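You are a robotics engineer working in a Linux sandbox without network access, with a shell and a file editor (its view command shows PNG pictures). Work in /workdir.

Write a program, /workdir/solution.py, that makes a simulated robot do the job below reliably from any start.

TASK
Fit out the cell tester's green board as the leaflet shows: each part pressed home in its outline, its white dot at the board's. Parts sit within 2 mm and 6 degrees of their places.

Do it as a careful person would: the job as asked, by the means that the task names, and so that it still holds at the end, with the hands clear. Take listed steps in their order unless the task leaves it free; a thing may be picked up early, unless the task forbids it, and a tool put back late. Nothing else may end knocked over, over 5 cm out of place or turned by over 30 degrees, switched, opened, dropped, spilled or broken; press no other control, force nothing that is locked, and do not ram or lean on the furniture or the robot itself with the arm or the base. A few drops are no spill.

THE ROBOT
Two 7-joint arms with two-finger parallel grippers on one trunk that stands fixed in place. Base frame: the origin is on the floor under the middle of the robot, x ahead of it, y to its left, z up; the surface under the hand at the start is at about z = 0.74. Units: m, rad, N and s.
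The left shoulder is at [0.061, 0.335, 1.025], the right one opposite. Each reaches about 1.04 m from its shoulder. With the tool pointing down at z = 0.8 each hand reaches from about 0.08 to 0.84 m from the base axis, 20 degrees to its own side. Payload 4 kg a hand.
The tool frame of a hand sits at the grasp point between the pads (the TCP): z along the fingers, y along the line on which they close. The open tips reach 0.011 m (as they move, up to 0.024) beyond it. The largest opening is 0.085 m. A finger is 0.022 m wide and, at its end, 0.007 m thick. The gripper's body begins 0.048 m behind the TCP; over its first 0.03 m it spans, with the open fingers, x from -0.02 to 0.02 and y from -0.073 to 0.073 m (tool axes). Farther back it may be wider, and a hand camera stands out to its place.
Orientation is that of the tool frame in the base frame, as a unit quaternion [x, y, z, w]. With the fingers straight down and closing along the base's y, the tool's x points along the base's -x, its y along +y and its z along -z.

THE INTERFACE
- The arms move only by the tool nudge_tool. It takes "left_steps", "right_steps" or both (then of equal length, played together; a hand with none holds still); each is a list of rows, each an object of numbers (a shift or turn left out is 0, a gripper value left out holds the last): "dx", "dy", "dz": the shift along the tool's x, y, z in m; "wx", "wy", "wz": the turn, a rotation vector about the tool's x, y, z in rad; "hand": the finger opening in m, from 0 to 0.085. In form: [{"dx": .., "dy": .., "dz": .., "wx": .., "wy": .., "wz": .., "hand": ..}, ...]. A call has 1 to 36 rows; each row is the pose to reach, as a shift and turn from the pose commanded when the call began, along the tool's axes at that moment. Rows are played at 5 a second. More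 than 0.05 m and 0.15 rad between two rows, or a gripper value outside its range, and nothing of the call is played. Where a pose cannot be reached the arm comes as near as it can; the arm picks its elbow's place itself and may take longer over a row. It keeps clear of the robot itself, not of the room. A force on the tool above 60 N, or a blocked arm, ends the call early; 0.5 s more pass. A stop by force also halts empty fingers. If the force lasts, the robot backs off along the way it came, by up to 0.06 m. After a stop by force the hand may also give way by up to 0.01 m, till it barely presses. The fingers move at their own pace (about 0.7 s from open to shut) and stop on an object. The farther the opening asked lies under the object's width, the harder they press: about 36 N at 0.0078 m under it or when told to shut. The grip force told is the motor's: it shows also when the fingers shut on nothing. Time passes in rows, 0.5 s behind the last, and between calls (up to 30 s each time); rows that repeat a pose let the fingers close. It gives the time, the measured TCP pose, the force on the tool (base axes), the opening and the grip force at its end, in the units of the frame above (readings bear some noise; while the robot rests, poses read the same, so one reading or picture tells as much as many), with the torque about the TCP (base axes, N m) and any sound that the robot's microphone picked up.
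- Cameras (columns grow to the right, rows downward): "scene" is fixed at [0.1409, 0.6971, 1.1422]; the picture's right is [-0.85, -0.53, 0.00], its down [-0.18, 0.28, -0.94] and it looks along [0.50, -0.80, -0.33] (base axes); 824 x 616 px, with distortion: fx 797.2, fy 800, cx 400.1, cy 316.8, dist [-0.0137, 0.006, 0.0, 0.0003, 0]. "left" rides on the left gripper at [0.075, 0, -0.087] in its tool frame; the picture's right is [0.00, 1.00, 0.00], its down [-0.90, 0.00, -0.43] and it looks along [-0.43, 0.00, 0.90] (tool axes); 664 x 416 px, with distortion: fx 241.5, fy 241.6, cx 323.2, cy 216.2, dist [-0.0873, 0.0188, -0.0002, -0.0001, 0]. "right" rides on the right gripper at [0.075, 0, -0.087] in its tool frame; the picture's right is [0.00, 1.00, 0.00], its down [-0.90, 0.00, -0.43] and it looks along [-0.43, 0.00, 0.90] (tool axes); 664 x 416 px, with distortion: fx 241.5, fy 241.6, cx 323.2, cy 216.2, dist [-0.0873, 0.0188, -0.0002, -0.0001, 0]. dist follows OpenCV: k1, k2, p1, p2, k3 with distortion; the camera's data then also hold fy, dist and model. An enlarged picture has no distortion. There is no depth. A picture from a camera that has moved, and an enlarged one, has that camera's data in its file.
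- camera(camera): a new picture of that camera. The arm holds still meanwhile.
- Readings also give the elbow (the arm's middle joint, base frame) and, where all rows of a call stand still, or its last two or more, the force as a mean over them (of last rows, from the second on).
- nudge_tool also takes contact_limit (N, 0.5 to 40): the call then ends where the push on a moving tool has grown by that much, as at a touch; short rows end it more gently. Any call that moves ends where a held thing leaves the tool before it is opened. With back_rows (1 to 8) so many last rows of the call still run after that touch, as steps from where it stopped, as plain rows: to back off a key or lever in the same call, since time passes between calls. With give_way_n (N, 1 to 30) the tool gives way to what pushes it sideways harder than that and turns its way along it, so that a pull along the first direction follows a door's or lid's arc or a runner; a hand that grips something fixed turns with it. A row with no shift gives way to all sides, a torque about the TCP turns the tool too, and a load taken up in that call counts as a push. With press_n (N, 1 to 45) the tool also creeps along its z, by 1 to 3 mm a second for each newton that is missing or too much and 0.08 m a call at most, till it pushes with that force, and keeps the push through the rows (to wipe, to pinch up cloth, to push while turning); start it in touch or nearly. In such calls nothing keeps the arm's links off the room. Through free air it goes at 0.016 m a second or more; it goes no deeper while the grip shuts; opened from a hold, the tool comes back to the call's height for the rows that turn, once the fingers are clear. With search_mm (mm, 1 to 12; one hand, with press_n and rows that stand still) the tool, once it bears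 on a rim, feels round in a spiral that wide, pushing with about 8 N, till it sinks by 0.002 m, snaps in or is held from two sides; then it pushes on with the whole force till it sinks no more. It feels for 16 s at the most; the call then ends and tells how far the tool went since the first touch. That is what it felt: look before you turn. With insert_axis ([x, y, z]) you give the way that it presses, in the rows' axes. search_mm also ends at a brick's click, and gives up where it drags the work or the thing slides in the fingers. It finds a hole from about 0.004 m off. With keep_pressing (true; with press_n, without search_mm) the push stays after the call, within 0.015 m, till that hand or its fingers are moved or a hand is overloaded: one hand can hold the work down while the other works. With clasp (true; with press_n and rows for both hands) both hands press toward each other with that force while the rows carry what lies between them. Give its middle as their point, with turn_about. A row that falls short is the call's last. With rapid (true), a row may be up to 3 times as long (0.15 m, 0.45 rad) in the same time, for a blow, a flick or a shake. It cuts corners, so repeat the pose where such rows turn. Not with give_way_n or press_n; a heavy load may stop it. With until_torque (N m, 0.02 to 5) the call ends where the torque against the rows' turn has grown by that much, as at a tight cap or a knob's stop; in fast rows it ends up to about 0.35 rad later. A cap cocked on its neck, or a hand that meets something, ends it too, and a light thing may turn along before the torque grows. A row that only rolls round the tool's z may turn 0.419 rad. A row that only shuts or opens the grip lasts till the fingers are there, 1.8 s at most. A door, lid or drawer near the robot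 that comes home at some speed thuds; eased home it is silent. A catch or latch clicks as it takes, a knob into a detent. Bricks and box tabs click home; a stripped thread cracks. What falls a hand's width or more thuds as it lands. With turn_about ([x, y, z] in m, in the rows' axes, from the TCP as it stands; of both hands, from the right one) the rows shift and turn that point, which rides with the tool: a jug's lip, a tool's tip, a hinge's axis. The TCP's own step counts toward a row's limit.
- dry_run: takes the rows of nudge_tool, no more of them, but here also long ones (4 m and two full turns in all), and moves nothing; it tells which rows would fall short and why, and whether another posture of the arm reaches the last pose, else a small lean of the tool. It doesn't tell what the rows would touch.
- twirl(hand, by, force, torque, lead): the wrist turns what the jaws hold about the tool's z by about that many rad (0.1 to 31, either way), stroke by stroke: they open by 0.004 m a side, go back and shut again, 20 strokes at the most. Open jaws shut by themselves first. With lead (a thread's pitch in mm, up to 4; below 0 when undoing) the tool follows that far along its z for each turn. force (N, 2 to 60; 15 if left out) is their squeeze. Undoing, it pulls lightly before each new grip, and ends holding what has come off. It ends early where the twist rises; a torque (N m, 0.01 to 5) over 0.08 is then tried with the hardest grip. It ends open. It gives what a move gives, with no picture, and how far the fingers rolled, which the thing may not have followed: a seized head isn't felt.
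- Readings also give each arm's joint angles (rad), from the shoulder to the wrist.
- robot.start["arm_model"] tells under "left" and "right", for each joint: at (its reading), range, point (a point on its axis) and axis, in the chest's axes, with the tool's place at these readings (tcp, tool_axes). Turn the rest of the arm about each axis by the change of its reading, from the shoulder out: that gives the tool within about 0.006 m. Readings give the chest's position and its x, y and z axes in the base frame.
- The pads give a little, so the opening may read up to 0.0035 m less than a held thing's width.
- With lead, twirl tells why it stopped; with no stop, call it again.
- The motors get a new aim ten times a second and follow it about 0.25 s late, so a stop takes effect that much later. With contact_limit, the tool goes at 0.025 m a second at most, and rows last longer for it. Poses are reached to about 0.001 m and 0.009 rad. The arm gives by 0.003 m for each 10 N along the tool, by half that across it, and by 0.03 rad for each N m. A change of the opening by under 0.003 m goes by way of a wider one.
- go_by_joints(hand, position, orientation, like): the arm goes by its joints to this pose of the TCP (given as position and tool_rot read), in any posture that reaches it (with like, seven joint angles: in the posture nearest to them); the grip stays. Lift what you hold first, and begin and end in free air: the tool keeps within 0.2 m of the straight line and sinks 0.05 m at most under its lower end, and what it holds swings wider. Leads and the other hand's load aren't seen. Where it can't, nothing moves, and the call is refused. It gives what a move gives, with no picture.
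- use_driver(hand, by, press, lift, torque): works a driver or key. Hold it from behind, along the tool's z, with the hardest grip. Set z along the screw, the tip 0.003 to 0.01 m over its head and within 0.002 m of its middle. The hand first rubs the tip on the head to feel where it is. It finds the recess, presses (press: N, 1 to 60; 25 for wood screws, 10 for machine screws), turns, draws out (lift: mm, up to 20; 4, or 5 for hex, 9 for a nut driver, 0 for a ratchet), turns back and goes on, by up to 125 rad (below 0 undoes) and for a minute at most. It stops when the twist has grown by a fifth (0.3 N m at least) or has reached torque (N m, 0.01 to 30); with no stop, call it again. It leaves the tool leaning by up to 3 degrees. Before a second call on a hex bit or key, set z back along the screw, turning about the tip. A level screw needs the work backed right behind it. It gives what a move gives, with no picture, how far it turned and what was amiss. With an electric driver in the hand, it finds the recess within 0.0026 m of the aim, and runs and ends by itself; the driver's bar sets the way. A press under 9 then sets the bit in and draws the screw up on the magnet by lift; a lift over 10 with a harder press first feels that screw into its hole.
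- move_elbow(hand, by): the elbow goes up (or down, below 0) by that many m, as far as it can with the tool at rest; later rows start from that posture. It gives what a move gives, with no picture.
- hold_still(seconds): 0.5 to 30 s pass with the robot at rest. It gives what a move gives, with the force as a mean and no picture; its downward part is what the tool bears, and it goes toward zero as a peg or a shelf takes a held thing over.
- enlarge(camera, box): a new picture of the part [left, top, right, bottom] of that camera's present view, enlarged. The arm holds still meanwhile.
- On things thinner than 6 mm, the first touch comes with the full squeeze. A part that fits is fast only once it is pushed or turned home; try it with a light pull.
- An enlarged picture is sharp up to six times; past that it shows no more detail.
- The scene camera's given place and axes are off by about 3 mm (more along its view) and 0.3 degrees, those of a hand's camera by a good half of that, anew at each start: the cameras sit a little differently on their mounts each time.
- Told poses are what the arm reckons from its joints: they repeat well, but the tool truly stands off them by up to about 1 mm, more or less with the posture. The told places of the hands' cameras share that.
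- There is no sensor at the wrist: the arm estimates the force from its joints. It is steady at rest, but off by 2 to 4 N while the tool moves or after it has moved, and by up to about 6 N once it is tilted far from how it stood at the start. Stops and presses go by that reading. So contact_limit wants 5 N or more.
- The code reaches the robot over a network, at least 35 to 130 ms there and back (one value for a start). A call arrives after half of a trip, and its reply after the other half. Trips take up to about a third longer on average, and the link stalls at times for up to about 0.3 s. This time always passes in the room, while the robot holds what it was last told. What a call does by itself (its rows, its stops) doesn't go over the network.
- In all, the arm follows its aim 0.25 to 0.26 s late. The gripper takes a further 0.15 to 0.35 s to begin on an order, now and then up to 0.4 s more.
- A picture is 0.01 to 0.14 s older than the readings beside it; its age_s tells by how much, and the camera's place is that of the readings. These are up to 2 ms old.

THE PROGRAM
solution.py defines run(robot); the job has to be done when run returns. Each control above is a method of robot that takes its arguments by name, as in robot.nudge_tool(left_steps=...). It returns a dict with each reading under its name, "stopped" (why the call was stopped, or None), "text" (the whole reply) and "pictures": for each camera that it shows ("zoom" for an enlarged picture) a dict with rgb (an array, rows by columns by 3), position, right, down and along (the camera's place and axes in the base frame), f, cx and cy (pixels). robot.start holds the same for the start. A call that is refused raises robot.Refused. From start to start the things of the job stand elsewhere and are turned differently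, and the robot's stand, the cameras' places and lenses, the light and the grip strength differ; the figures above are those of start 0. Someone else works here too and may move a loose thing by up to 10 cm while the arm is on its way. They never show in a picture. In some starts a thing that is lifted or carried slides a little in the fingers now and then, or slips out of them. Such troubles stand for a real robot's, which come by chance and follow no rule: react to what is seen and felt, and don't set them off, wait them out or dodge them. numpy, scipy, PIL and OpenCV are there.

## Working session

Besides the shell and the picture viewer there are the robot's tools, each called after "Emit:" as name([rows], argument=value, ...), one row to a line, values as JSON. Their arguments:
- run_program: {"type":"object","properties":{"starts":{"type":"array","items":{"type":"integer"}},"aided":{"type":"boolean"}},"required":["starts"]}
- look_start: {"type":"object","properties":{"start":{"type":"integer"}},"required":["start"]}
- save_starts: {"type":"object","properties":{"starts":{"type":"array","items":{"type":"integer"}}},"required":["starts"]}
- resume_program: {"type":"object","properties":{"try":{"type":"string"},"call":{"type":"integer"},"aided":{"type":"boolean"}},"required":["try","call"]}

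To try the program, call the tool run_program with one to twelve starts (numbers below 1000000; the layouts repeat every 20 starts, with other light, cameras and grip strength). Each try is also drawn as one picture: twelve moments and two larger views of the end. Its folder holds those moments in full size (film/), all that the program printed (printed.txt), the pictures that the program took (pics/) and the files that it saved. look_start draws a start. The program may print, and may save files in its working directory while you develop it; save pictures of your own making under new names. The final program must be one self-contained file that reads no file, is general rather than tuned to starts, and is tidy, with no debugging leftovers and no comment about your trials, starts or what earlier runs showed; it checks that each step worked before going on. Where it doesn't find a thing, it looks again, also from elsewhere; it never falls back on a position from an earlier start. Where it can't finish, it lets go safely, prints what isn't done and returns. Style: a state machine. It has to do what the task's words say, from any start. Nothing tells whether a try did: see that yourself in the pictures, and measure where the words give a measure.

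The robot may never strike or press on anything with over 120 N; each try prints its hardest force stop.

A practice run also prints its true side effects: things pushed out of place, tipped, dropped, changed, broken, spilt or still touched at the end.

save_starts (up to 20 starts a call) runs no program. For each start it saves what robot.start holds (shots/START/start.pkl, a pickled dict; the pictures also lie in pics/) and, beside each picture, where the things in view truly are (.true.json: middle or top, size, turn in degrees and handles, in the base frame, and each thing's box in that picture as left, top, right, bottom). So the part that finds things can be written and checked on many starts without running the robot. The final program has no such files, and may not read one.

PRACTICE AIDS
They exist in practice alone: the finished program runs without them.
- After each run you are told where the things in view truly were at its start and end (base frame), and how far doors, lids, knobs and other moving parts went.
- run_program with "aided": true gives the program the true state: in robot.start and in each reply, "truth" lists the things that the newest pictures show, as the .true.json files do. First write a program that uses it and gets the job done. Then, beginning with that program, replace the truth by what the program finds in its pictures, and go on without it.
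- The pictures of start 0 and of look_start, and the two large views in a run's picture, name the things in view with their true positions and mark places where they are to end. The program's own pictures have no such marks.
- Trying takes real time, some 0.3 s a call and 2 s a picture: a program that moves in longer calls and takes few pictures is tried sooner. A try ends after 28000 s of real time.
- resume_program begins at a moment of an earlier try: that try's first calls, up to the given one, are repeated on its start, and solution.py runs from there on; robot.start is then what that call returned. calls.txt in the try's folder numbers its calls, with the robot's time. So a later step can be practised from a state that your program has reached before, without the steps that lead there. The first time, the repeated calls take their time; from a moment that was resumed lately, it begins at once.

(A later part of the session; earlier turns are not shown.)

```bash
cd /workdir && cat src/70_plan.py
```

```text
# ---------------------------------------------------------------- planning grasps

STANDOFF = 0.05
TIGHT, ROOMY = 0.005, 0.011
MOST_LEAN = 62 * DEG
CAMERA_PLACE = (0.075, 0, -0.087)
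MOST_COST = 25.0


class Grasps:
    """Ways to pinch a part: the tool's poses in the part's frame, the widths, and what each costs
    for merely holding the part and for pressing it home."""

    def __init__(self, poses, widths, holding, pressing):
        self.poses = np.reshape(poses, (-1, 4, 4))
        self.widths, self.holding, self.pressing = (np.atleast_1d(column) for column in (widths, holding, pressing))

    def __len__(self):
        return len(self.widths)

    def __getitem__(self, chosen):
        return Grasps(self.poses[chosen], self.widths[chosen], self.holding[chosen], self.pressing[chosen])

    def twisted(self, angle):
        return Grasps(frame(turn(angle * EZ)) @ self.poses, self.widths, self.holding, self.pressing)

    def room(self, pose, obstacles, spare=TIGHT, boxes=slice(None)):
        """How far the hand stays from obstacles, for each grasp of a part that has this pose."""
        room = np.zeros(len(self))
        for width in set(self.widths):
            chosen = self.widths == width
            room[chosen] = hand_boxes(width, spare)[boxes].room(pose @ self.poses[chosen], obstacles)
        return room


def grip_costs(face, width, axes, place):
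    """The costs of holding and of pressing with pads that touch some of a face's points."""
    x, _, z = ((face - place) @ axes).T
    tip = tip_reach(width)
    depth = np.minimum(PAD_HALF_WIDTH - abs(x), tip - z) / MM
    touched = face[(depth > 0) & (z > tip - 0.036)] / MM
    if depth.max() < 2.4 or not len(touched):
        return math.inf, math.inf
    span = np.linalg.norm(np.ptp(touched, axis=0))
    holding = (max(5.5 - depth.max(), 0) / 1.4) ** 2 + (max(11 - span, 0) / 6) ** 2
    aside = np.linalg.norm(touched.mean(0)[:2])
    slant = math.acos(np.clip(-axes[2, 2], -1, 1))
    parallax = math.acos(unit(place + axes @ CAMERA_PLACE)[2])
    poorly_seen = 3.5 * (width < 0.008) + min((max(30 * DEG - parallax, 0) / (12 * DEG)) ** 2, 1.5)
    return holding, 1.5 * holding + poorly_seen + (aside / 4) ** 2 + (slant / 0.55) ** 2 + 10 * abs(place[:2] @ axes[:2, 0])


def grip_faces(kind):
    """For each way of pinching a kind: the closing direction, the width, and the points that the pads may touch."""
    for axis, width, half, foot, top in kind.grips:
        angles = np.arange(12) * math.pi / 6 if axis is None else (axis * math.pi / 2, axis * math.pi / 2 + math.pi)
        for angle in angles:
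            closing = turn(angle * EZ) @ EX
            u, v = np.meshgrid(np.linspace(-half, half, math.ceil(half) + 2), np.linspace(foot, top, math.ceil(top - foot) + 1))
            yield closing, width * MM, (u.reshape(-1, 1) * np.cross(EZ, closing) + v.reshape(-1, 1) * EZ) * MM


@functools.lru_cache(None)
def all_grasps(kind):
    found = []
    for closing, width, face in grip_faces(kind):
        tip = tip_reach(width)
        for angle in np.arange(-150, 151, 15) * DEG:
            along = turn(angle * closing) @ -EZ
            axes = np.stack([np.cross(closing, along), closing, along], 1)
            x, _, z = (face @ axes).T
            shifts = np.ptp(x) / 2 + PAD_HALF_WIDTH - np.array([4, 5.5, 9]) * MM
            depths = z.min() + np.array([2.5, 3.2, 4, 4.8, 5.6, 7, 8.5, 10, 12, 14, 17, 20]) * MM
            for shift, depth in itertools.product((0, *shifts, *-shifts), depths[depths < z.max() + 6.5 * MM]):
                place = axes @ ((x.min() + x.max()) / 2 + shift, 0, depth - tip)
                costs = grip_costs(face, width, axes, place)
                if costs[0] < 6 and ((kind.corners - place) @ along).min() > tip - 0.04:
                    found.append((frame(axes, place), width, *costs))
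    return Grasps(*map(np.array, zip(*found)))


def present_grasp(kind, held):
    """The grasp that a hand really has on a part that sits in it like this."""
    tool = inverse(held)
    _, width, face = max(grip_faces(kind), key=lambda way: way[0] @ tool[:3, 1])
    costs = grip_costs(face, width, tool[:3, :3], tool[:3, 3])
    return Grasps(tool, width, *np.minimum(costs, (6.0, 14.0)))


def room_cost(lack):
    """What it costs to have so much less room than is wanted."""
    lack = np.maximum(lack / MM, 0)
    return np.where(lack > 3, np.inf, (lack / 1.3) ** 2 + 3 * np.maximum(lack - 1.7, 0))


def arm_costs(arm, tools):
    """What it costs an arm to come to each of some poses along the tool's axis."""
    return arm.strain(tools) + 0.3 * arm.strain(back(tools, STANDOFF))


def hand_costs(grasps, pose, obstacles, costs):
    """Adds to each grasp's cost that of the hand's lean and of its room, on a part that has this pose."""
    lean = np.arccos(np.clip(-(pose @ grasps.poses)[:, 2, 2], -1, 1))
    costs = costs + np.where(lean > MOST_LEAN, np.inf, (lean / 0.8) ** 2)
    obstacles = obstacles.near(pose[:3, 3], 0.3)
    for boxes, wanted in ((slice(0, 4), 2.5 * MM), (slice(4, None), 6 * MM)):
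        left = costs < MOST_COST
        costs[left] += room_cost(wanted - grasps[left].room(pose, obstacles, boxes=boxes))
    return np.where(costs < MOST_COST, costs, np.inf)


def reach_costs(arm, grasps, pose, obstacles, costs):
    return hand_costs(grasps, pose, obstacles, costs + arm_costs(arm, pose @ grasps.poses))


Plan = collections.namedtuple("Plan", "cost arm grasp way")
Seating = collections.namedtuple("Seating", "seat")
Handover = collections.namedtuple("Handover", "pose grasp")
Resting = collections.namedtuple("Resting", "pose")
Shove = collections.namedtuple("Shove", "start stroke drag")
NO_PLAN = Plan(math.inf, None, None, None)


def cheapest(*plans):
    return min(plans, key=lambda plan: plan.cost)


class Planner:
    """Finds how a part gets into its slot: directly, from hand to hand, or by way of the table.

    The grasps of a round part are twisted so that some close along the given direction of its frame.
    """

    def __init__(self, world, link, part, slot, closing):
        self.world, self.link, self.part, self.slot = world, link, part, slot
        self.obstacles = world.obstacles(part)
        self.twist = math.atan2(closing[1], closing[0]) if part.kind.round else 0.0
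        self.grasps = all_grasps(part.kind).twisted(self.twist)
        self.passing_cost = 2.0 + 3 * max(slot.passes - 1, 0)
        self.resting_cost = 4.0 + 3 * max(slot.rests - 1, 0)

    def seating(self, arm, grasps, short=0.0):
        """For each grasp, the cost of pressing the part to so far short of home, and the best pose to seat it in."""
        seats = np.array(self.world.seats(self.slot))
        costs = np.array([reach_costs(arm, grasps, shifted(seat, short * EZ), self.obstacles, grasps.pressing) for seat in seats])
        return costs.min(0), seats[costs.argmin(0)]

    def seatings(self):
        """For each arm, what seating costs with each of the part's grasps, and the poses for it."""
        grasps, seats = self.grasps, np.array(self.world.seats(self.slot))
        lowest = np.where(grasps.pressing < 8, grasps.pressing, np.inf)
        hands = np.array([hand_costs(grasps, seat, self.obstacles, lowest) for seat in seats[:self.part.kind.symmetry or 1]])
        found = {}
        for arm in self.link.arms:
            costs = np.array([hand + arm_costs(arm, seat @ grasps.poses) for hand, seat in zip(hands, seats)])
            found[arm] = costs.min(0), seats[costs.argmin(0)]
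        return found

    def meeting(self, giver, given, taken):
        """The cheapest pose in front of the board for a part to pass between two grasps, and its cost."""
        left, right = (given, taken) if giver.side > 0 else (taken, given)
        apart, together = right.poses[0, :3, 2] - left.poses[0, :3, 2], right.poses[0, :3, 2] + left.poses[0, :3, 2]
        local = axes_along(EY, -EZ) @ axes_along(apart, together + 0.01 * left.poses[0, :3, 0]).T
        angles = list(itertools.product((-20, 0, 20), (0, -25, -50, -75), (-25, 0, 25)))
        x, middle = self.world.board[0, 3], self.part.kind.middle
        places = np.array(list(itertools.product((x - 0.15, x - 0.19), (-0.08, 0, 0.08), self.world.level + np.array([0.07, 0.11]))))
        poses = np.array([frame(rotation, place - rotation @ middle) for place in places
                          for rotation in Rotation.from_euler("xyz", angles, degrees=True).as_matrix() @ local])
        cost = 8 * np.repeat(places[:, 2] - self.world.level, len(angles))
        for arm, grasp in ((giver, given), (self.link.other(giver), taken)):
            tools = poses @ grasp.poses[0]
            cost += arm_costs(arm, tools) + (np.arccos(np.clip(-tools[:, 2, 2], -1, 1)) / 1.3) ** 2
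        for k in np.argsort(cost)[:12]:
            if np.isfinite(cost[k]) and min(grasp.room(poses[k], self.obstacles)[0] for grasp in (given, taken)) >= 0.01:
                return cost[k], poses[k]
        return math.inf, None

    def passings(self, given, taken, costs, bound):
        """Adds to the costs of some grasps that of taking the part from a hand that holds it."""
        hand = hand_boxes(given.widths[0], TIGHT).at(given.poses[0])
        costs = np.where(taken.poses[:, :3, 2] @ given.poses[0, :3, 2] < 0.55, costs, np.inf)
        for boxes, wanted in ((slice(0, 2), 3 * MM), (slice(2, None), 5 * MM)):
            left = costs < bound
            costs[left] += room_cost(wanted - taken[left].room(np.eye(4), hand, ROOMY, boxes))
        return np.where(costs < bound, costs, np.inf)

    def hidden(self, given, taken):
        """The share of the part that the giving hand hides from the taking hand's camera."""
        eye = apply(back(taken.poses[0], 0.03), CAMERA_PLACE)
        points = self.part.kind.shape.surface(eye)[0][::3]
        return hand_boxes(given.widths[0]).at(given.poses[0]).hide(points, eye).mean()

    def handover(self, giver, grasps, costs, bound):
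        """The cheapest plan under a bound in which one of these grasps passes the part to the other hand."""
        seating = self.seatings[self.link.other(giver)][0]
        chosen = np.argsort(seating)[:300]
        taken, seating = self.grasps[chosen], seating[chosen] + self.passing_cost
        pairs, best = [], NO_PLAN
        for k in np.argsort(costs)[:250]:
            if costs[k] + seating[0] < bound:
                passing = self.passings(grasps[[k]], taken, seating + costs[k], bound)
                pairs += [(passing[j], k, j) for j in np.argsort(passing)[:8] if np.isfinite(passing[j])]
                bound = min(bound, passing.min() + 5)
        for cost, k, j in sorted(pairs)[:80]:
            if cost < best.cost:
                cost += (self.hidden(grasps[[k]], taken[[j]]) / 0.55) ** 3
                extra, pose = self.meeting(giver, grasps[[k]], taken[[j]])
                best = cheapest(best, Plan(cost + extra, giver, grasps[[k]], Handover(pose, taken[[j]])))
        return best

    def stopovers(self):
        """Poses for the part on a free spot of the table, each with the cost of going on from there."""
        kind, spot, grasps = self.part.kind, self.world.free_spot(self.part), self.grasps
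        poses, reach = [], {arm: [] for arm in self.link.arms}
        for up in kind.rests:
            rotation = turn(swing(turn(self.twist * EZ) @ up, EZ))
            first = frame(rotation, spot - rotation @ kind.middle)
            first = shifted(first, (self.world.level - kind.boxes.lowest(first)) * EZ)
            hand = hand_costs(grasps, first, self.obstacles[:1], np.zeros(len(grasps)))
            left = np.isfinite(hand)
            for yaw in np.arange(0, 360, 30) * DEG:
                poses.append(turned(first, yaw * EZ, spot))
                for arm in self.link.arms:
                    reach[arm].append(hand.copy())
                    reach[arm][-1][left] += arm_costs(arm, poses[-1] @ grasps.poses[left])
        values = np.full(len(poses), np.inf)
        for _ in range(2):
            onward = {arm: np.minimum(self.seatings[arm][0], (reach[arm] + values[:, None]).min(0) + grasps.holding + self.resting_cost)
                      for arm in self.link.arms}
            values = np.min([(reach[arm] + onward[arm]).min(1) for arm in self.link.arms], 0)
        return poses, np.minimum(values, 20 + 0.01 * np.arange(len(poses)))

    def resting(self, arm, grasps, costs, bound):
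        """The cheapest plan under a bound in which one of these grasps sets the part down to be taken anew."""
        chosen = np.argsort(costs)[:200]
        grasps, costs, best = grasps[chosen], costs[chosen] + self.resting_cost, NO_PLAN
        poses, values = self.stopovers
        for k in np.argsort(values):
            if costs[0] + values[k] < min(bound, best.cost):
                total = reach_costs(arm, grasps, poses[k], self.obstacles, np.zeros(len(grasps))) + costs + values[k]
                best = cheapest(best, Plan(total.min(), arm, grasps[[total.argmin()]], Resting(poses[k])))
        return best

    def detours(self, best, options):
        """A plan, or a cheaper one by way of the other hand or the table; options are arms, grasps and costs so far."""
        for detour, least in ((self.handover, self.passing_cost), (self.resting, self.resting_cost)):
            for arm, grasps, costs in options:
                if (costs + grasps.holding).min() + least < best.cost:
                    best = cheapest(best, detour(arm, grasps, costs + grasps.holding, best.cost))
        return best

    def slides(self, things):
        """Ways along which the part can slide to where it has more room, each with its price, the cheapest first."""
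        part, found, lengths = self.part, [], np.arange(0, 0.085, 0.004)
        for bearing in np.arange(0, 360, 10) * DEG:
            strokes = np.outer(lengths, turn(bearing * EZ) @ EY)
            room = part.kind.boxes.room([shifted(part.pose, stroke) for stroke in strokes], things, 0.016)
            free = (np.minimum.accumulate(room) > min(room[0], MM) - 0.5 * MM) & self.world.on_bench(part.middle + strokes)
            prices = np.where(free & (lengths > 0.015) & (room > 2 * MM), 25 * lengths - 400 * room, np.inf)
            found.append((prices.min(), bearing, strokes[prices.argmin()]))
        return [entry for entry in sorted(found, key=lambda entry: entry[0])[:12] if np.isfinite(entry[0])]

    def touches(self, stroke):
        """How shut finger tips may slide the part: from behind if it stands high enough, or by a drag on its top."""
        part, way = self.part, unit(stroke)
        corners = apply(part.pose, part.kind.corners)
        behind = (part.middle - corners) @ way
        tip, top = part.middle - (behind.max() + 0.017) * way, corners[behind > behind.max() - 5 * MM, 2].max()
        height = max(self.world.floor(tip + np.outer((-0.011, 0, 0.011, 0.022), way)).max() + 3 * MM, top - 9 * MM)
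        if top - height > 6 * MM:
            yield 0.0, tip, height, stroke + 0.008 * way, False
        for ahead, aside in itertools.product((0, 4, 8), (0, -4, 4)):
            offset = (ahead * way + aside * np.cross(way, EZ)) * MM
            yield 1 + 200 * np.linalg.norm(offset), part.middle + offset, corners[:, 2].max(), stroke, True

    def shove(self):
        """The cheapest plan in which shut fingers slide the part away from what it lies against."""
        part, hand, best = self.part, hand_boxes(0.0), NO_PLAN
        things = self.obstacles[1:].near(part.middle, 0.3)
        things = things[things.corners()[..., 2].max(1) > part.kind.boxes.lowest(part.pose) + 1.5 * MM]
        for price, bearing, slide in self.slides(things):
            for (extra, tip, height, stroke, drag), quarter, lean in itertools.product(self.touches(slide), range(4), SLIGHT_LEANS):
                cost = 16 + price + extra + 3 * self.slot.shoves + 6 * np.linalg.norm(lean) + quarter % 2 * (0.3 if drag else math.inf)
                if cost >= best.cost:
                    continue
                start = back(frame(tool_axes(bearing + quarter * math.pi / 2, lean), tip), tip_reach(0.0))
                start = shifted(start, (height - hand.lowest(start)) * EZ)
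                cost, k = min((cost + arm_costs(arm, start) + self.repeats(arm, start), k) for k, arm in enumerate(self.link.arms))
                if cost < best.cost:
                    way = [shifted(start, share * stroke - 0.004 * drag * EZ) for share in np.linspace(0, 1, 6)]
                    cost += room_cost(2 * MM - hand.room(way, things).min())
                    best = cheapest(best, Plan(cost, self.link.arms[k], None, Shove(start, stroke, drag)))
        return best

    def repeats(self, arm, tools):
        """What it costs to try again what has been tried in vain."""
        return sum(2 * (angles_between(tools[..., :3, :3], tool[:3, :3]) < 0.4) for by, tool in self.slot.tried if by is arm)

    def from_table(self):
        """The cheapest plan for a part that lies loose."""
        pose, options, best = self.part.pose, [], NO_PLAN
        tools = pose @ self.grasps.poses
        hand = hand_costs(self.grasps, pose, self.obstacles, np.zeros(len(tools)))
        for arm in self.link.arms:
            turning = angles_between(tools[:, :3, :3], arm.aim[:3, :3])
            nearby = (turning < 0.3) & (np.linalg.norm(arm.aim[:3, 3] - self.part.middle) < 0.12)
            costs = hand + arm_costs(arm, tools) + self.repeats(arm, tools) + 0.05 * turning - 0.7 * nearby
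            seating, seats = self.seatings[arm]
            k = np.argmin(costs + seating)
            best = cheapest(best, Plan(costs[k] + seating[k], arm, self.grasps[[k]], Seating(seats[k])))
            left = costs < MOST_COST
            if left.any():
                options.append((arm, self.grasps[left], costs[left]))
        best = self.detours(best, options)
        leaning = abs(pose[2, :3]).max() < math.cos(0.15) and not self.part.kind.round
        return cheapest(best, self.shove()) if best.cost > (13 if leaning else 22) else best

    def from_hand(self, arm):
        """The cheapest plan for a part that an arm holds. Where its fingers lack room, it may go in half way."""
        grasp, best = present_grasp(self.part.kind, arm.held), NO_PLAN
        for short in (0, 1.5 * MM, 3 * MM):
            costs, seats = self.seating(arm, grasp, short)
            best = cheapest(best, Plan(costs[0] + 1.3 * short / MM, arm, grasp, Seating(seats[0])))
        return self.detours(best, [(arm, grasp, np.zeros(1))])
```

```bash
cd /workdir && cat src/80_scout.py src/60_world.py
```

```text
# ---------------------------------------------------------------- looking round

GOOD_EDGES, FAIR_EDGES = 0.68, 0.45


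def from_above(tried=()):
    """A price for lines of sight: steep ones are cheap, unless they have been tried."""
    def wish(sights):
        return 4 * (1 + sights[:, 2]) + sum(3 * ramp(sights @ sight, 0.9, 0.08) for sight in tried)
    return wish


def facing(normal):
    """A price for lines of sight: those are cheap that slant down on an upright face, from either side."""
    return lambda sights: 30 * (sights[:, 2] + 0.83) ** 2 + 3 * (sights @ np.cross(normal, EZ)) ** 2


def along(direction):
    """A price for lines of sight that stray from a direction."""
    return lambda sights: 40 * (1 - sights @ unit(direction))


class Scout:
    """Finds the things on the bench, and keeps the world's model up to date."""

    def __init__(self, link, world, pilot):
        self.link, self.world, self.pilot = link, world, pilot
        self.tiles = {arm: [] for arm in link.arms}

    def station(self, arm, x, y):
        """Takes two wide pictures of the bench from over a place."""
        level = self.world.level
        self.pilot.travel(arm, arm.within_reach(frame(tool_axes(arm.side * math.pi / 2), (x, y, level + 0.21)), 0.03), 0.06)
        if not arm.calibrated:
            arm.calibrate()
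        views = [arm.look(np.array([x + ahead, y - arm.side * 0.025, level]), 0.15) for ahead in (-0.09, 0.13)]
        self.tiles[arm] += views
        arm.gain = colour_gain(self.tiles[arm])
        for view in self.tiles[arm]:
            view.gain = arm.gain
        return views

    def fit_board(self, views):
        """Looks for the green board in some pictures; tells whether it was found."""
        rough = rough_board(views, self.world.board[2, 3])
        starts = [] if rough is None else [rough, rough @ HALF_TURN]
        hold = stiffness(0.01, (1e-5, 1e-5, 0.1))
        fits = [fit(BOARD, start @ frame(None, step), views, (6, 4, 2.5, 1.5, 1, 0.6), hold, others=self.world.part_boxes())
                for start in starts for step in 4 * MM * np.array([EX, -EX, EY, -EY])]
        shares = [edge_share(BOARD, pose, views, self.world.part_boxes()) for pose in fits]
        if max(shares, default=0) < 0.35:
            return False
        self.world.move_board(fits[np.argmax(shares)])
        return True

    def board_seen(self, arm, views):
        """The board's pose as an arm has it just now, from close pictures."""
        others = self.world.part_boxes() + arm.body.at(arm.pose)[len(arm.shape):]
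        hold, prior = stiffness(0.003, 0.01), self.world.board
        middle = views[-1].on_level(np.array(views[-1].rgb.shape[1::-1]) / 2, prior[2, 3])
        for steps in ([(0, 0)], itertools.product((-4, 0, 4), repeat=2)):
            fits = [fit(BOARD, shifted(prior, np.array([*step, 0]) * MM), views, (3, 2, 1.4, 1, 0.6, 0.4), hold, prior, others, middle)
                    for step in steps]
            share, k = max((edge_share(BOARD, pose, views, others), k) for k, pose in enumerate(fits))
            if share > FAIR_EDGES:
                return fits[k]
        self.fit_board([self.look_at(prior[:3, 3], 0.2, from_above(), 0.33)])
        raise Trouble("the board is not where it was")

    def survey(self, shift=0.0):
        """Takes pictures of the whole bench, and finds the board, the trays and the leaflet in them."""
        x, y = self.world.board[:2, 3]
        views = [view for arm in self.link.arms for aside in (0.03, 0.21, 0.39)
                 for view in self.station(arm, x - 0.03 - shift, y + arm.side * (aside + shift))]
        found = self.fit_board(views)
        self.world.trays = find_trays(views, self.world.level)
        self.world.leaflet = find_leaflet(views, self.world.board, self.world.level)
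        return views if found else []

    def leads(self, views, kinds, on_board):
        """For each kind, the places in some pictures where such a part may lie, the most promising first."""
        world = self.world
        spots = {kind: [] for kind in kinds}
        for view, z in itertools.product(views, (world.level + 0.012, world.board[2, 3] + 0.009)[:1 + on_board]):
            chart = Chart(view, z)
            for kind in kinds:
                spots[kind] += [spot for spot in chart.spots(kind) if world.over_board(spot[1]) == (z > world.board[2, 3])]
        leads = {kind: [] for kind in kinds}
        for kind, found in leads.items():
            if kind.name == "card" and len(views) > 1:
                spots[kind] += [(0.3, apply(holder, kind.middle)) for holder in world.holders(kind)]
            for _, point in sorted(spots[kind], key=lambda spot: -spot[0]):
                if world.leaflet.distances(point).min() > 0.014 and all(np.linalg.norm(point - other) > 0.018 for other, _ in found):
                    found.append((point, []))
        return leads

    def explained(self, point):
        """Tells whether something that is known already lies at a place."""
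        known = self.world.part_boxes() + BOARD.solid[:-2].at(self.world.board).grown(-2 * MM)
        return known.distances(point).min() < 0.004

    def find_parts(self, views, kinds, on_board=False):
        """Examines the likely places in some pictures till no part of these kinds is missing."""
        leads = self.leads(views, kinds, on_board)
        for _ in range(7):
            due = []
            for kind, queue in leads.items():
                queue[:] = [lead for lead in queue if not self.explained(lead[0])]
                due += [(kind, *queue.pop(0)) for _ in queue[:max(self.world.missing(kind), 0)]]
            for kind, point, tried in sorted(due, key=lambda lead: lead[1][1]):
                if not self.explained(point) and self.examine(kind, point, tried):
                    leads[kind].insert(len(tried) - 1, (point, tried))

    def look_at(self, point, radius, wish, distance=0.22):
        arm, pose = self.pilot.vantage(point, distance, wish)
        self.pilot.travel(arm, pose)
        return arm.look(point, radius)

    def refit_trays(self, view, point):
        """Notes where the trays stand whose rims a close picture shows near a point."""
        world = self.world
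        others, hold = world.part_boxes() + BOARD.solid.at(world.board), stiffness((0.003, 0.003, 1e-6), (1e-5, 1e-5, 0.005))
        for k, (tray, prior) in enumerate(world.trays):
            if abs((abs(apply(inverse(prior), point)[:2]) - tray.solid.halves[0, :2]).max()) < 0.03:
                fits = [fit(tray, prior @ frame(None, np.array([*step, 0]) * MM), [view], (3, 2, 1.4, 1, 0.6), hold, prior, others, point)
                        for step in itertools.product((0, -6, 6), repeat=2)]
                share, j = max((edge_share(tray, pose, [view], others) - 10 * gap(pose, prior)[0], j) for j, pose in enumerate(fits))
                if share > FAIR_EDGES:
                    world.trays[k] = tray, fits[j]

    def surroundings(self, point, part=None):
        return (self.world.part_boxes(part) + self.world.sockets()).near(point, 0.08)

    def sighting(self, kind, view, point, part=None):
        """The likeliest pose of a part near a point in a picture."""
        self.refit_trays(view, point)
        others, found = self.surroundings(point, part), []
        for holder in self.world.holders(kind):
            if kind.name == "card" and np.linalg.norm(holder[:2, 3] - point[:2]) < 0.02:
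                found += standing_card(view, holder, others)
        if max((sighting.edges for sighting in found), default=0) < FAIR_EDGES:
            aim = view.on_level(view.project(point)[0], max(self.world.floor(point) + 0.009, self.world.level + 0.012))
            spots = [spot for _, spot in Chart(view, aim[2]).spots(kind, 0.15) if np.linalg.norm(spot - aim) < 0.02]
            found += recognise(kind, view, min(spots, key=lambda spot: np.linalg.norm(spot - aim), default=aim), others)
        return max(found, key=lambda sighting: sighting.evidence)

    def examine(self, kind, point, tried):
        """Looks closely at a place, along a line of sight not yet tried, and notes a part that lies there.

        Tells whether the place is worth another look.
        """
        view = self.look_at(point, kind.radius + 0.022, from_above(tried))
        tried.append(unit(point - view.eye))
        best = self.sighting(kind, view, point)
        if best.evidence > 0 and best.edges > GOOD_EDGES - 0.05 * len(tried):
            self.world.note(Part(kind, self.world.rested(kind, best.pose, view.eye), best.edges))
            return False
        return len(tried) < 3 and best.edges > 0.25 and best.colour > 0.4

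    def confirm(self, arm, part):
        """Looks at a part from where the arm is and notes its pose; tells whether it is still there."""
        kind, others = part.kind, self.surroundings(part.middle, part)
        view = arm.look(part.middle, kind.radius + 0.018)
        best = self.sighting(kind, view, part.middle, part)
        again = likeliest(kind, [refine(kind, part.pose, view, (2.5, 1.5, 1, 0.6, 0.4), others=others)], view, others)
        if again.evidence > 0.95 * best.evidence or part.clarity > best.edges and again.edges > best.edges - 0.08:
            best, part.clarity = again, max(part.clarity, again.edges)
        else:
            part.clarity = best.edges
        if best.edges < FAIR_EDGES or best.evidence <= 0:
            return False
        pose = self.world.rested(kind, best.pose, view.eye)
        alike = kind.twin(pose, part.pose, kind.likeness(pose))
        shift, angle = gap(alike, part.pose)
        part.sure = kind.likeness(pose) == kind.symmetry or part.sure and shift < 0.005 and angle < 0.2
        part.pose = right_way_round(kind, alike, view)
        return True

    def find_dot(self, part):
        """Looks from low down at the top of a part that lies on its side, to see at which end its dot is."""
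        kind = part.kind
        view = self.look_at(part.middle, kind.radius + 0.006, along(-part.pose[:3, 2] - 0.8 * EZ), 0.17)
        if dot_evidence(kind, refine(kind, part.pose, view, (3, 2, 1.2, 0.8), 0.03), view) < 0:
            part.pose = part.pose @ HALF_TURN
        part.sure = True

    def find_pins(self, arm):
        """Shows a round part's underside to the other hand's camera, to see how it is turned in the hand."""
        kind = arm.load.kind
        self.pilot.travel(arm, self.pilot.showing(arm))
        pose = arm.pose @ arm.held
        viewer, place = self.pilot.vantage(apply(pose, -3 * MM * EZ), 0.17, along(pose[:3, 2]), arm)
        self.pilot.travel(viewer, place, alone=False)
        seen = pin_bearing(kind, pose, viewer.look(pose[:3, 3], kind.radius + 0.005))
        viewer.go(back(viewer.aim, 0.03))
        if seen is None:
            raise Trouble(f"the pins of the {kind.name} are not seen")
        spin = inverse(pose) @ kind.twin(pose, seen, 0)
        arm.held, arm.taken, arm.load.sure = arm.held @ spin, arm.taken @ spin, True

    def search(self, kind, point, on_board=False):
        """Looks for a missing part round a place, and failing that over the whole bench."""
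        self.find_parts([self.look_at(point, 0.14, from_above(), 0.3)], [kind], on_board)
        for shift in (0.0, 0.06):
            if self.world.missing(kind) > 0:
                self.find_parts(self.survey(shift), [kind], on_board or shift > 0)

    def in_slot(self, slot, view, board):
        """How high over its seat a slot's part stands in a picture, or None if it is not seen there."""
        kind, others = slot.kind, self.world.part_boxes(slot.part)
        seat = board @ inverse(self.world.board) @ slot.part.pose
        hold = stiffness((0.1 * MM, 0.1 * MM, 0.003), 0.01)
        fits = [fit(kind.shape, shifted(seat, height * MM * EZ), [view], (1.4, 1, 0.6, 0.4), hold, others=others) for height in (-1, 1, 3, 5, 7)]
        best = likeliest(kind, fits, view, others + BOARD.solid[:-2].at(board).near(seat[:3, 3], 0.03))
        offset = best.pose[:3, 3] - seat[:3, 3]
        there = best.edges > FAIR_EDGES and best.evidence > 0 and math.hypot(*offset[:2]) < 0.003 and kind.angle(best.pose, seat) < 0.25
        return offset[2] if there else None


# ---------------------------------------------------------------- the bench as the robot knows it

class Part:
    """A part that has been found. It is sure once its turn about its own axis has been seen.

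    clarity is the share of its edges that the clearest picture of its present pose has shown.
    """

    def __init__(self, kind, pose, clarity=0.0):
        self.kind, self.pose, self.clarity = kind, pose, clarity
        self.sure = kind.likeness(pose) == kind.symmetry
        self.seated = self.handled = False
        self.troubles = 0

    @property
    def middle(self):
        return apply(self.pose, self.kind.middle)


class Slot:
    """A place on the board."""

    def __init__(self, name, x, y):
        self.kind = KINDS[name]
        self.local = frame(None, np.array([x, y, SOCKET_HEIGHT]) * MM)
        self.lead_in = (SHAFT_TOP - SOCKET_HEIGHT if name == "knob" else 6) * MM
        self.part = None
        self.snapped = False
        self.steps = self.troubles = self.passes = self.rests = self.shoves = self.pushes = 0
        self.tried = []
        self.done = False


class World:
    def __init__(self, board):
        self.board = board
        self.trays = []
        self.leaflet = Boxes()
        self.parts = []
        self.slots = [Slot(*entry) for entry in LEAFLET]

    @property
    def level(self):
        return self.board[2, 3] - BOARD_HEIGHT

    def note(self, part):
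        """Adds a part that has been found. A smaller one that was seen in the same place was a piece of it."""
        boxes = part.kind.boxes.at(part.pose)
        self.parts = [other for other in self.parts
                      if other.seated or other.kind.radius > 0.8 * part.kind.radius or boxes.distances(other.middle).min() > 0.004]
        self.parts.append(part)

    def move_board(self, pose):
        for part in self.parts:
            if part.seated:
                part.pose = pose @ inverse(self.board) @ part.pose
        self.board = pose

    def furniture(self):
        boxes = Boxes(frame(None, (0.9, 0, self.level - 0.05)), (0.65, 1.2, 0.05)) + self.leaflet + BOARD.solid.at(self.board)
        return sum((tray.solid.at(pose) for tray, pose in self.trays), boxes)

    def part_boxes(self, without=None):
        return sum((part.kind.boxes.at(part.pose) for part in self.parts if part is not without), Boxes())

    def obstacles(self, without=None):
        return self.furniture() + self.part_boxes(without)

    def free_spot(self, without=None):
        """A place on the table in front of the board with room round it."""
        x, y = self.board[:2, 3]
        spots = np.array([(x - ahead, y + aside, self.level + 0.02) for ahead in (0.14, 0.17) for aside in np.arange(-0.2, 0.21, 0.02)])
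        room = self.obstacles(without)[1:].distances(spots).min(1)
        return spots[np.argmin(abs(spots[:, 1]) + 20 * np.maximum(0.05 - room, 0))]

    def loose(self, kind):
        return [part for part in self.parts if part.kind is kind and not part.seated]

    def missing(self, kind):
        return sum(slot.kind is kind and not slot.part for slot in self.slots) - len(self.loose(kind))

    def seats(self, slot):
        """The poses in which a part sits right in a slot."""
        count = slot.kind.symmetry or 12
        return [self.board @ slot.local @ frame(turn(EZ * 2 * math.pi * k / count)) for k in range(count)]

    def holders(self, kind):
        """The poses of a part that stands in one of the trays' holders for its kind."""
        return [pose @ frame(None, np.array([x, y, SOCKET_HEIGHT + 1]) * MM) for tray, pose in self.trays
                for name, (x, y) in zip(TRAY_KINDS[TRAYS.index(tray)], TRAY_SPOTS) if name == kind.name]

    def on_bench(self, points):
        """Tells which points lie on the part of the table that the hands work on."""
        x, y = np.moveaxis(points - self.board[:3, 3], -1, 0)[:2]
        return (x > -0.21) & (x < 0.2) & (abs(y) < 0.48)

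    def over_board(self, points, margin=0.0):
        return (abs(apply(inverse(self.board), points)[..., :2]) < np.array([110, 75]) * MM - margin).all(-1)

    def floor(self, points, margin=0.0):
        """The height of the table, tray or board under each of some points; their rims count only inside a margin."""
        heights = self.level + BOARD_HEIGHT * self.over_board(points, margin)
        for _, tray in self.trays:
            heights = heights + TRAY_HEIGHT * (abs(apply(inverse(tray), points)[..., :2]) < np.array([110, 95]) * MM - margin).all(-1)
        return heights

    def sockets(self):
        """What stands up from the board and the trays."""
        return sum((tray.solid[1:].at(pose) for tray, pose in self.trays), BOARD.solid[:-2].at(self.board))

    def rested(self, kind, pose, eye):
        """A sighted pose, moved along the line of sight till the part rests on the table, a tray or the board.

        A part that is seen well above them, as on a socket, stays as it is.
        """
        if any(gap(kind.twin(pose, holder), holder)[0] < 0.005 for holder in self.holders(kind) if kind.name == "card"):
            return pose
        ray = apply(pose, kind.middle) - eye
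        steps = np.linspace(-0.06, 0.06, 241)
        tried = apply(pose, kind.corners) + steps[:, None, None] * ray
        heights = (tried[..., 2] - self.floor(tried, 0.004)).min(1)
        best = np.argmin(abs(heights) + 0.1 * abs(steps * ray[2]))
        lowered = shifted(pose, steps[best] * ray)
        room, before = kind.boxes.room([lowered, pose], self.sockets() + BOARD.solid[-1:].at(self.board))
        return pose if abs(heights[best]) > MM or room < min(before, 0) - 1.5 * MM else lowered
```

```bash
cd /workdir && awk '$1>=1113 && $1<=1300' runs/017_start11/log.txt | cut -c1-200 | head -70; cat dev/track.py dev/show.py
```

```text
1113.0 #893     v119 board [-0.3 -0.2 0.2][0.0 0.1 0.1] 0.81
1113.0 #893     v118 seen buzzer 0.2
1113.0 #893 APPROACH fuse13
1113.0 #893     plan l Shove 11.9 drag@[51 -9 0] 0.5s
1113.0 #893 SHOVE fuse13
1123.7 #898     v120 tray [1.3 3.3 -0.0] 0.0 > [560.2 201.3]
1123.7 #898     v120 sight fuse ev 211 e 0.82 c 0.95 at [633.2 88.9 748.1] tilt 100 1.4s
1123.7 #898     now True [633.2 89.1 748.6] tilt 100 0.85
1127.6 #900     settle [-0.4 -0.3 0.1] -> [-0.4 -0.3 0.2] 0.3deg 1 calls
1130.9 #901     nudge l {'contact_limit': 6.0} pos [633.7 89.6 774.7] F [-3.4 -0.2 2.4] w 0.0  
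1135.1 #902     nudge l {'press_n': 6.0} pos [683.4 79.6 763.9] F [-7.2 1.4 7.2] w 0.0  
1138.1 #904 SEARCH fuse13
1148.0 #915     v122 tray [6.1 -1.5 0.0] 1.2 > [563.9 198.2]
1148.0 #915     v122 sight fuse ev 253 e 0.90 c 0.97 at [638.9 81.8 745.2] tilt 97 1.0s
1148.0 #915 APPROACH fuse13
1148.0 #915     plan l Shove 15.3 drag@[52 -0 0] 0.6s
1148.0 #915 SHOVE fuse13
1159.1 #921     v123 tray [0.4 -0.2 -0.0] 0.0 > [564.2 198.0]
1159.1 #921     v123 sight fuse ev 231 e 0.87 c 0.99 at [639.2 82.7 746.5] tilt 92 1.2s
1159.1 #921     now True [639.1 82.6 746.5] tilt 96 0.91
1162.8 #923     settle [-0.1 -0.0 -0.4] -> [-0.0 -0.0 -0.2] 0.1deg 1 calls
1166.2 #924     nudge l {'contact_limit': 6.0} pos [638.8 83.2 774.5] F [-2.3 0.2 0.0] w 0.0 TOUCH 
1172.6 #927     nudge l {'press_n': 6.0} pos [690.3 81.6 764.3] F [-6.7 0.6 6.7] w 0.0  
1175.6 #929 SEARCH fuse13
1184.6 #939     v125 tray [2.8 0.1 -0.0] 0.7 > [565.6 197.2]
1184.6 #939     v125 sight fuse ev 240 e 0.89 c 0.98 at [640.4 80.9 742.5] tilt 86 1.1s
1184.6 #939 APPROACH fuse13
1184.6 #939     plan l Shove 18.4 drag@[52 -0 0] 0.6s
1184.6 #939 SHOVE fuse13
1192.8 #944     v126 tray [0.7 0.3 0.0] 0.0 > [566.3 197.4]
1192.8 #944     v126 sight fuse ev 238 e 0.87 c 0.95 at [639.9 80.5 745.2] tilt 90 1.2s
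1192.8 #944     now True [640.4 80.5 746.3] tilt 90 0.89
1196.5 #946     settle [-0.4 0.1 -0.0] -> [-0.3 0.1 0.2] 0.2deg 1 calls
1200.1 #947     nudge l {'contact_limit': 6.0} pos [640.2 80.1 774.2] F [-1.0 1.1 0.2] w 0.0 TOUCH 
1205.3 #949     nudge l {'press_n': 6.0} pos [692.0 79.0 764.3] F [-6.4 0.8 6.8] w 0.0  
1208.4 #951 SEARCH fuse13
1217.4 #961     v128 tray [-0.2 0.4 0.0] 0.1 > [566.0 197.7]
1217.4 #961     v128 sight fuse ev 228 e 0.91 c 1.00 at [637.3 79.1 740.4] tilt 87 1.0s
1217.4 #961 APPROACH fuse13
1217.4 #961     plan r Shove 22.1 drag@[56 -0 0] 0.6s
1217.4 #961 SHOVE fuse13
1233.6 #970     v129 tray [-0.4 0.1 -0.0] 0.2 > [566.1 198.1]
1233.6 #970     v129 sight fuse ev 231 e 0.86 c 0.94 at [637.5 78.4 741.0] tilt 89 1.1s
1233.6 #970     now True [637.3 79.3 743.4] tilt 85 0.91
1237.1 #972     settle [-0.4 0.2 -0.2] -> [-0.3 0.2 0.0] 0.2deg 1 calls
1240.8 #973     nudge r {'contact_limit': 6.0} pos [637.1 74.8 769.6] F [2.4 0.8 1.0] w 0.0 TOUCH 
1245.6 #975     nudge r {'press_n': 6.0} pos [674.1 73.4 764.8] F [0.5 0.5 -0.3] w 0.0  right hand out of reach, approached as far as the arm can: row 13 (row 13: joint 4 at its end (1 is at the shoul
1249.7 #978     nudge r {} pos [672.4 74.1 790.6] F [1.2 -0.6 -0.9] w 0.0  right hand out of reach, approached as far as the arm can: row 4 (row 4: joint 4 at its end (1 is at the shoulder); short by 
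1252.0 #980 SEARCH fuse13
1260.1 #989     v131 tray [0.2 -0.9 -0.0] 0.2 > [565.8 196.9]
1260.1 #989     v131 sight fuse ev 222 e 0.88 c 0.99 at [647.0 74.5 739.2] tilt 85 0.9s
1260.1 #989 APPROACH fuse13
1260.1 #989     plan l Handover 22.2 x135@[0 -6 11] > x45@[0 10 12] 0.7s
1275.4 #996     v132 tray [-0.2 1.2 -0.0] 0.1 > [565.4 198.0]
1275.4 #996     v132 sight fuse ev -30 e 0.63 c 0.26 at [648.8 77.6 749.2] tilt 65 1.4s
1275.4 #996     now False [647.0 74.6 743.1] tilt 85 0.88
1275.4 #996 SEARCH fuse13
1284.6 #1004     v134 tray [0.2 -0.6 -0.0] 0.1 > [565.7 197.4]
1284.6 #1004     v134 sight fuse ev 230 e 0.88 c 1.00 at [646.8 75.4 741.6] tilt 90 0.8s
1284.6 #1004 APPROACH fuse13
1284.6 #1004     plan l Handover 17.8 x135@[0 -6 11] > x45@[0 10 12] 0.7s
1291.4 #1009     v135 tray [0.1 0.6 -0.0] 0.0 > [565.8 197.9]
1291.4 #1009     v135 sight fuse ev -26 e 0.86 c 0.03 at [646.7 75.2 742.2] tilt 87 1.0s
1291.4 #1009     now False [646.8 75.3 743.7] tilt 90 0.88
1291.4 #1009 SEARCH fuse13
"""track.py RUN key [max]: how a thing truly moved"""
import sys,pickle
def track(run,key,most=99):
    V=pickle.load(open(f'/workdir/runs/{run}/views.pkl','rb')); last=None; out=[]
    for n,v in enumerate(V):
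        t=[(*[round(c*1e3) for c in x['centre']],int(x['yaw']),x['tilt']) for x in v['truth'] or [] if key in x['name']]
        if t and t!=last: out.append(f"v{n} {v['state'][:4]} "+' '.join(','.join(map(str,a)) for a in t)); last=t
    print(run,key,' | '.join(out[:most]))
if __name__=='__main__':
    for r in sys.argv[1].split(','): track(r,sys.argv[2],int(sys.argv[3]) if len(sys.argv)>3 else 99)
"""show.py run view-numbers [-n no overlay] [-c cols] [-s scale] -> v/s.png"""
from lib import *
def views(run):
    d=sorted(glob.glob(f'/workdir/runs/*{run}'))[-1] if not run[0].isdigit() or '_' not in run else f'/workdir/runs/{run}'
    out=[]
    for e in pickle.load(open(d+'/views.pkl','rb')):
        P=e['pose']; v=View(dict(right=P[:3,0],down=P[:3,1],along=P[:3,2],position=P[:3,3],f=e['f'],cx=e['centre'][0],cy=e['centre'][1],rgb=cv2.imdecode(e['jpg'],1)[...,::-1].copy()),None,Boxes(*e['cover']),e['gain'])
        v.e=e; out.append(v)
    return out
def opt(k,d): return type(d)(sys.argv[sys.argv.index(k)+1]) if k in sys.argv else d
if __name__=='__main__':
    ims=[]; a=[x for i,x in enumerate(sys.argv[1:],1) if not x.startswith('-') and sys.argv[i-1] not in('-c','-s')]
    for run,ns in zip(a[::2],a[1::2]):
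        V=views(run)
        for n in map(int,ns.split(',')):
            v=V[n]; im=draw(v,[] if '-n' in sys.argv else [(BOARD if k=='board' else TRAYS[k] if k in(0,1) else KINDS[k].shape,P) for k,P in v.e['items']],opt('-s',1.0))
            cv2.putText(im,f'{run[-8:]} v{n} {v.e["state"]}',(4,14),0,0.45,(255,255,0),1); ims.append(im)
    c=min(opt('-c',2),len(ims)); ims+=[ims[0]*0]*(-len(ims)%c); h,w=ims[0].shape[:2]
    cv2.imwrite('/workdir/v/s.png',np.vstack([np.hstack([cv2.resize(i,(w,h)) for i in ims[k:k+c]]) for k in range(0,len(ims),c)])[...,::-1])
```

```bash
cd /workdir/dev && python3 track.py 017_start11 'fuse' 30; python3 track.py 017_start11 'green main' 30; python3 track.py 017_start11 'first module' 30; python3 track.py 017_start14 'terminal' 12;  python3 show.py 017_start11 120,122,125,131,132,135 -c 3 -s 0.6
```

```text
017_start11 fuse v0 surv 633,89,748,-55,100 | v121 sear 639,82,746,-67,96 | v124 sear 640,80,746,-76,90 | v127 sear 637,79,743,-67,86 | v130 sear 647,75,743,-28,86
017_start11 green main v0 surv 600,-70,759,-90,0 | v130 sear 602,-79,759,-94,0
017_start11 first module v0 surv 560,200,747,-90,0 | v121 sear 564,197,747,-89,0 | v124 sear 566,197,747,-88,0
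017_start14 terminal v0 surv 710,236,751,5,91 761,-208,746,-66,90 | v54 insp 710,236,751,5,90 761,-208,746,-66,90 | v86 sear 709,235,751,5,92 761,-208,746,-66,90 | v92 sear 710,236,751,4,91 761,-208,746,-66,90 | v95 sear 710,235,751,4,91 761,-208,746,-66,90 | v98 sear 719,219,750,67,180 761,-208,746,-66,90 | v102 insp 718,219,802,67,179 761,-208,746,-66,90 | v103 hand 459,-77,807,64,101 761,-208,746,-66,90 | v105 insp 459,-77,807,62,101 761,-208,746,-66,90 | v106 appr 524,6,746,-115,90 761,-208,746,-66,90 | v108 insp 524,6,798,-115,90 761,-208,746,-66,90 | v109 hand 460,0,810,0,30 761,-208,746,-66,90
```

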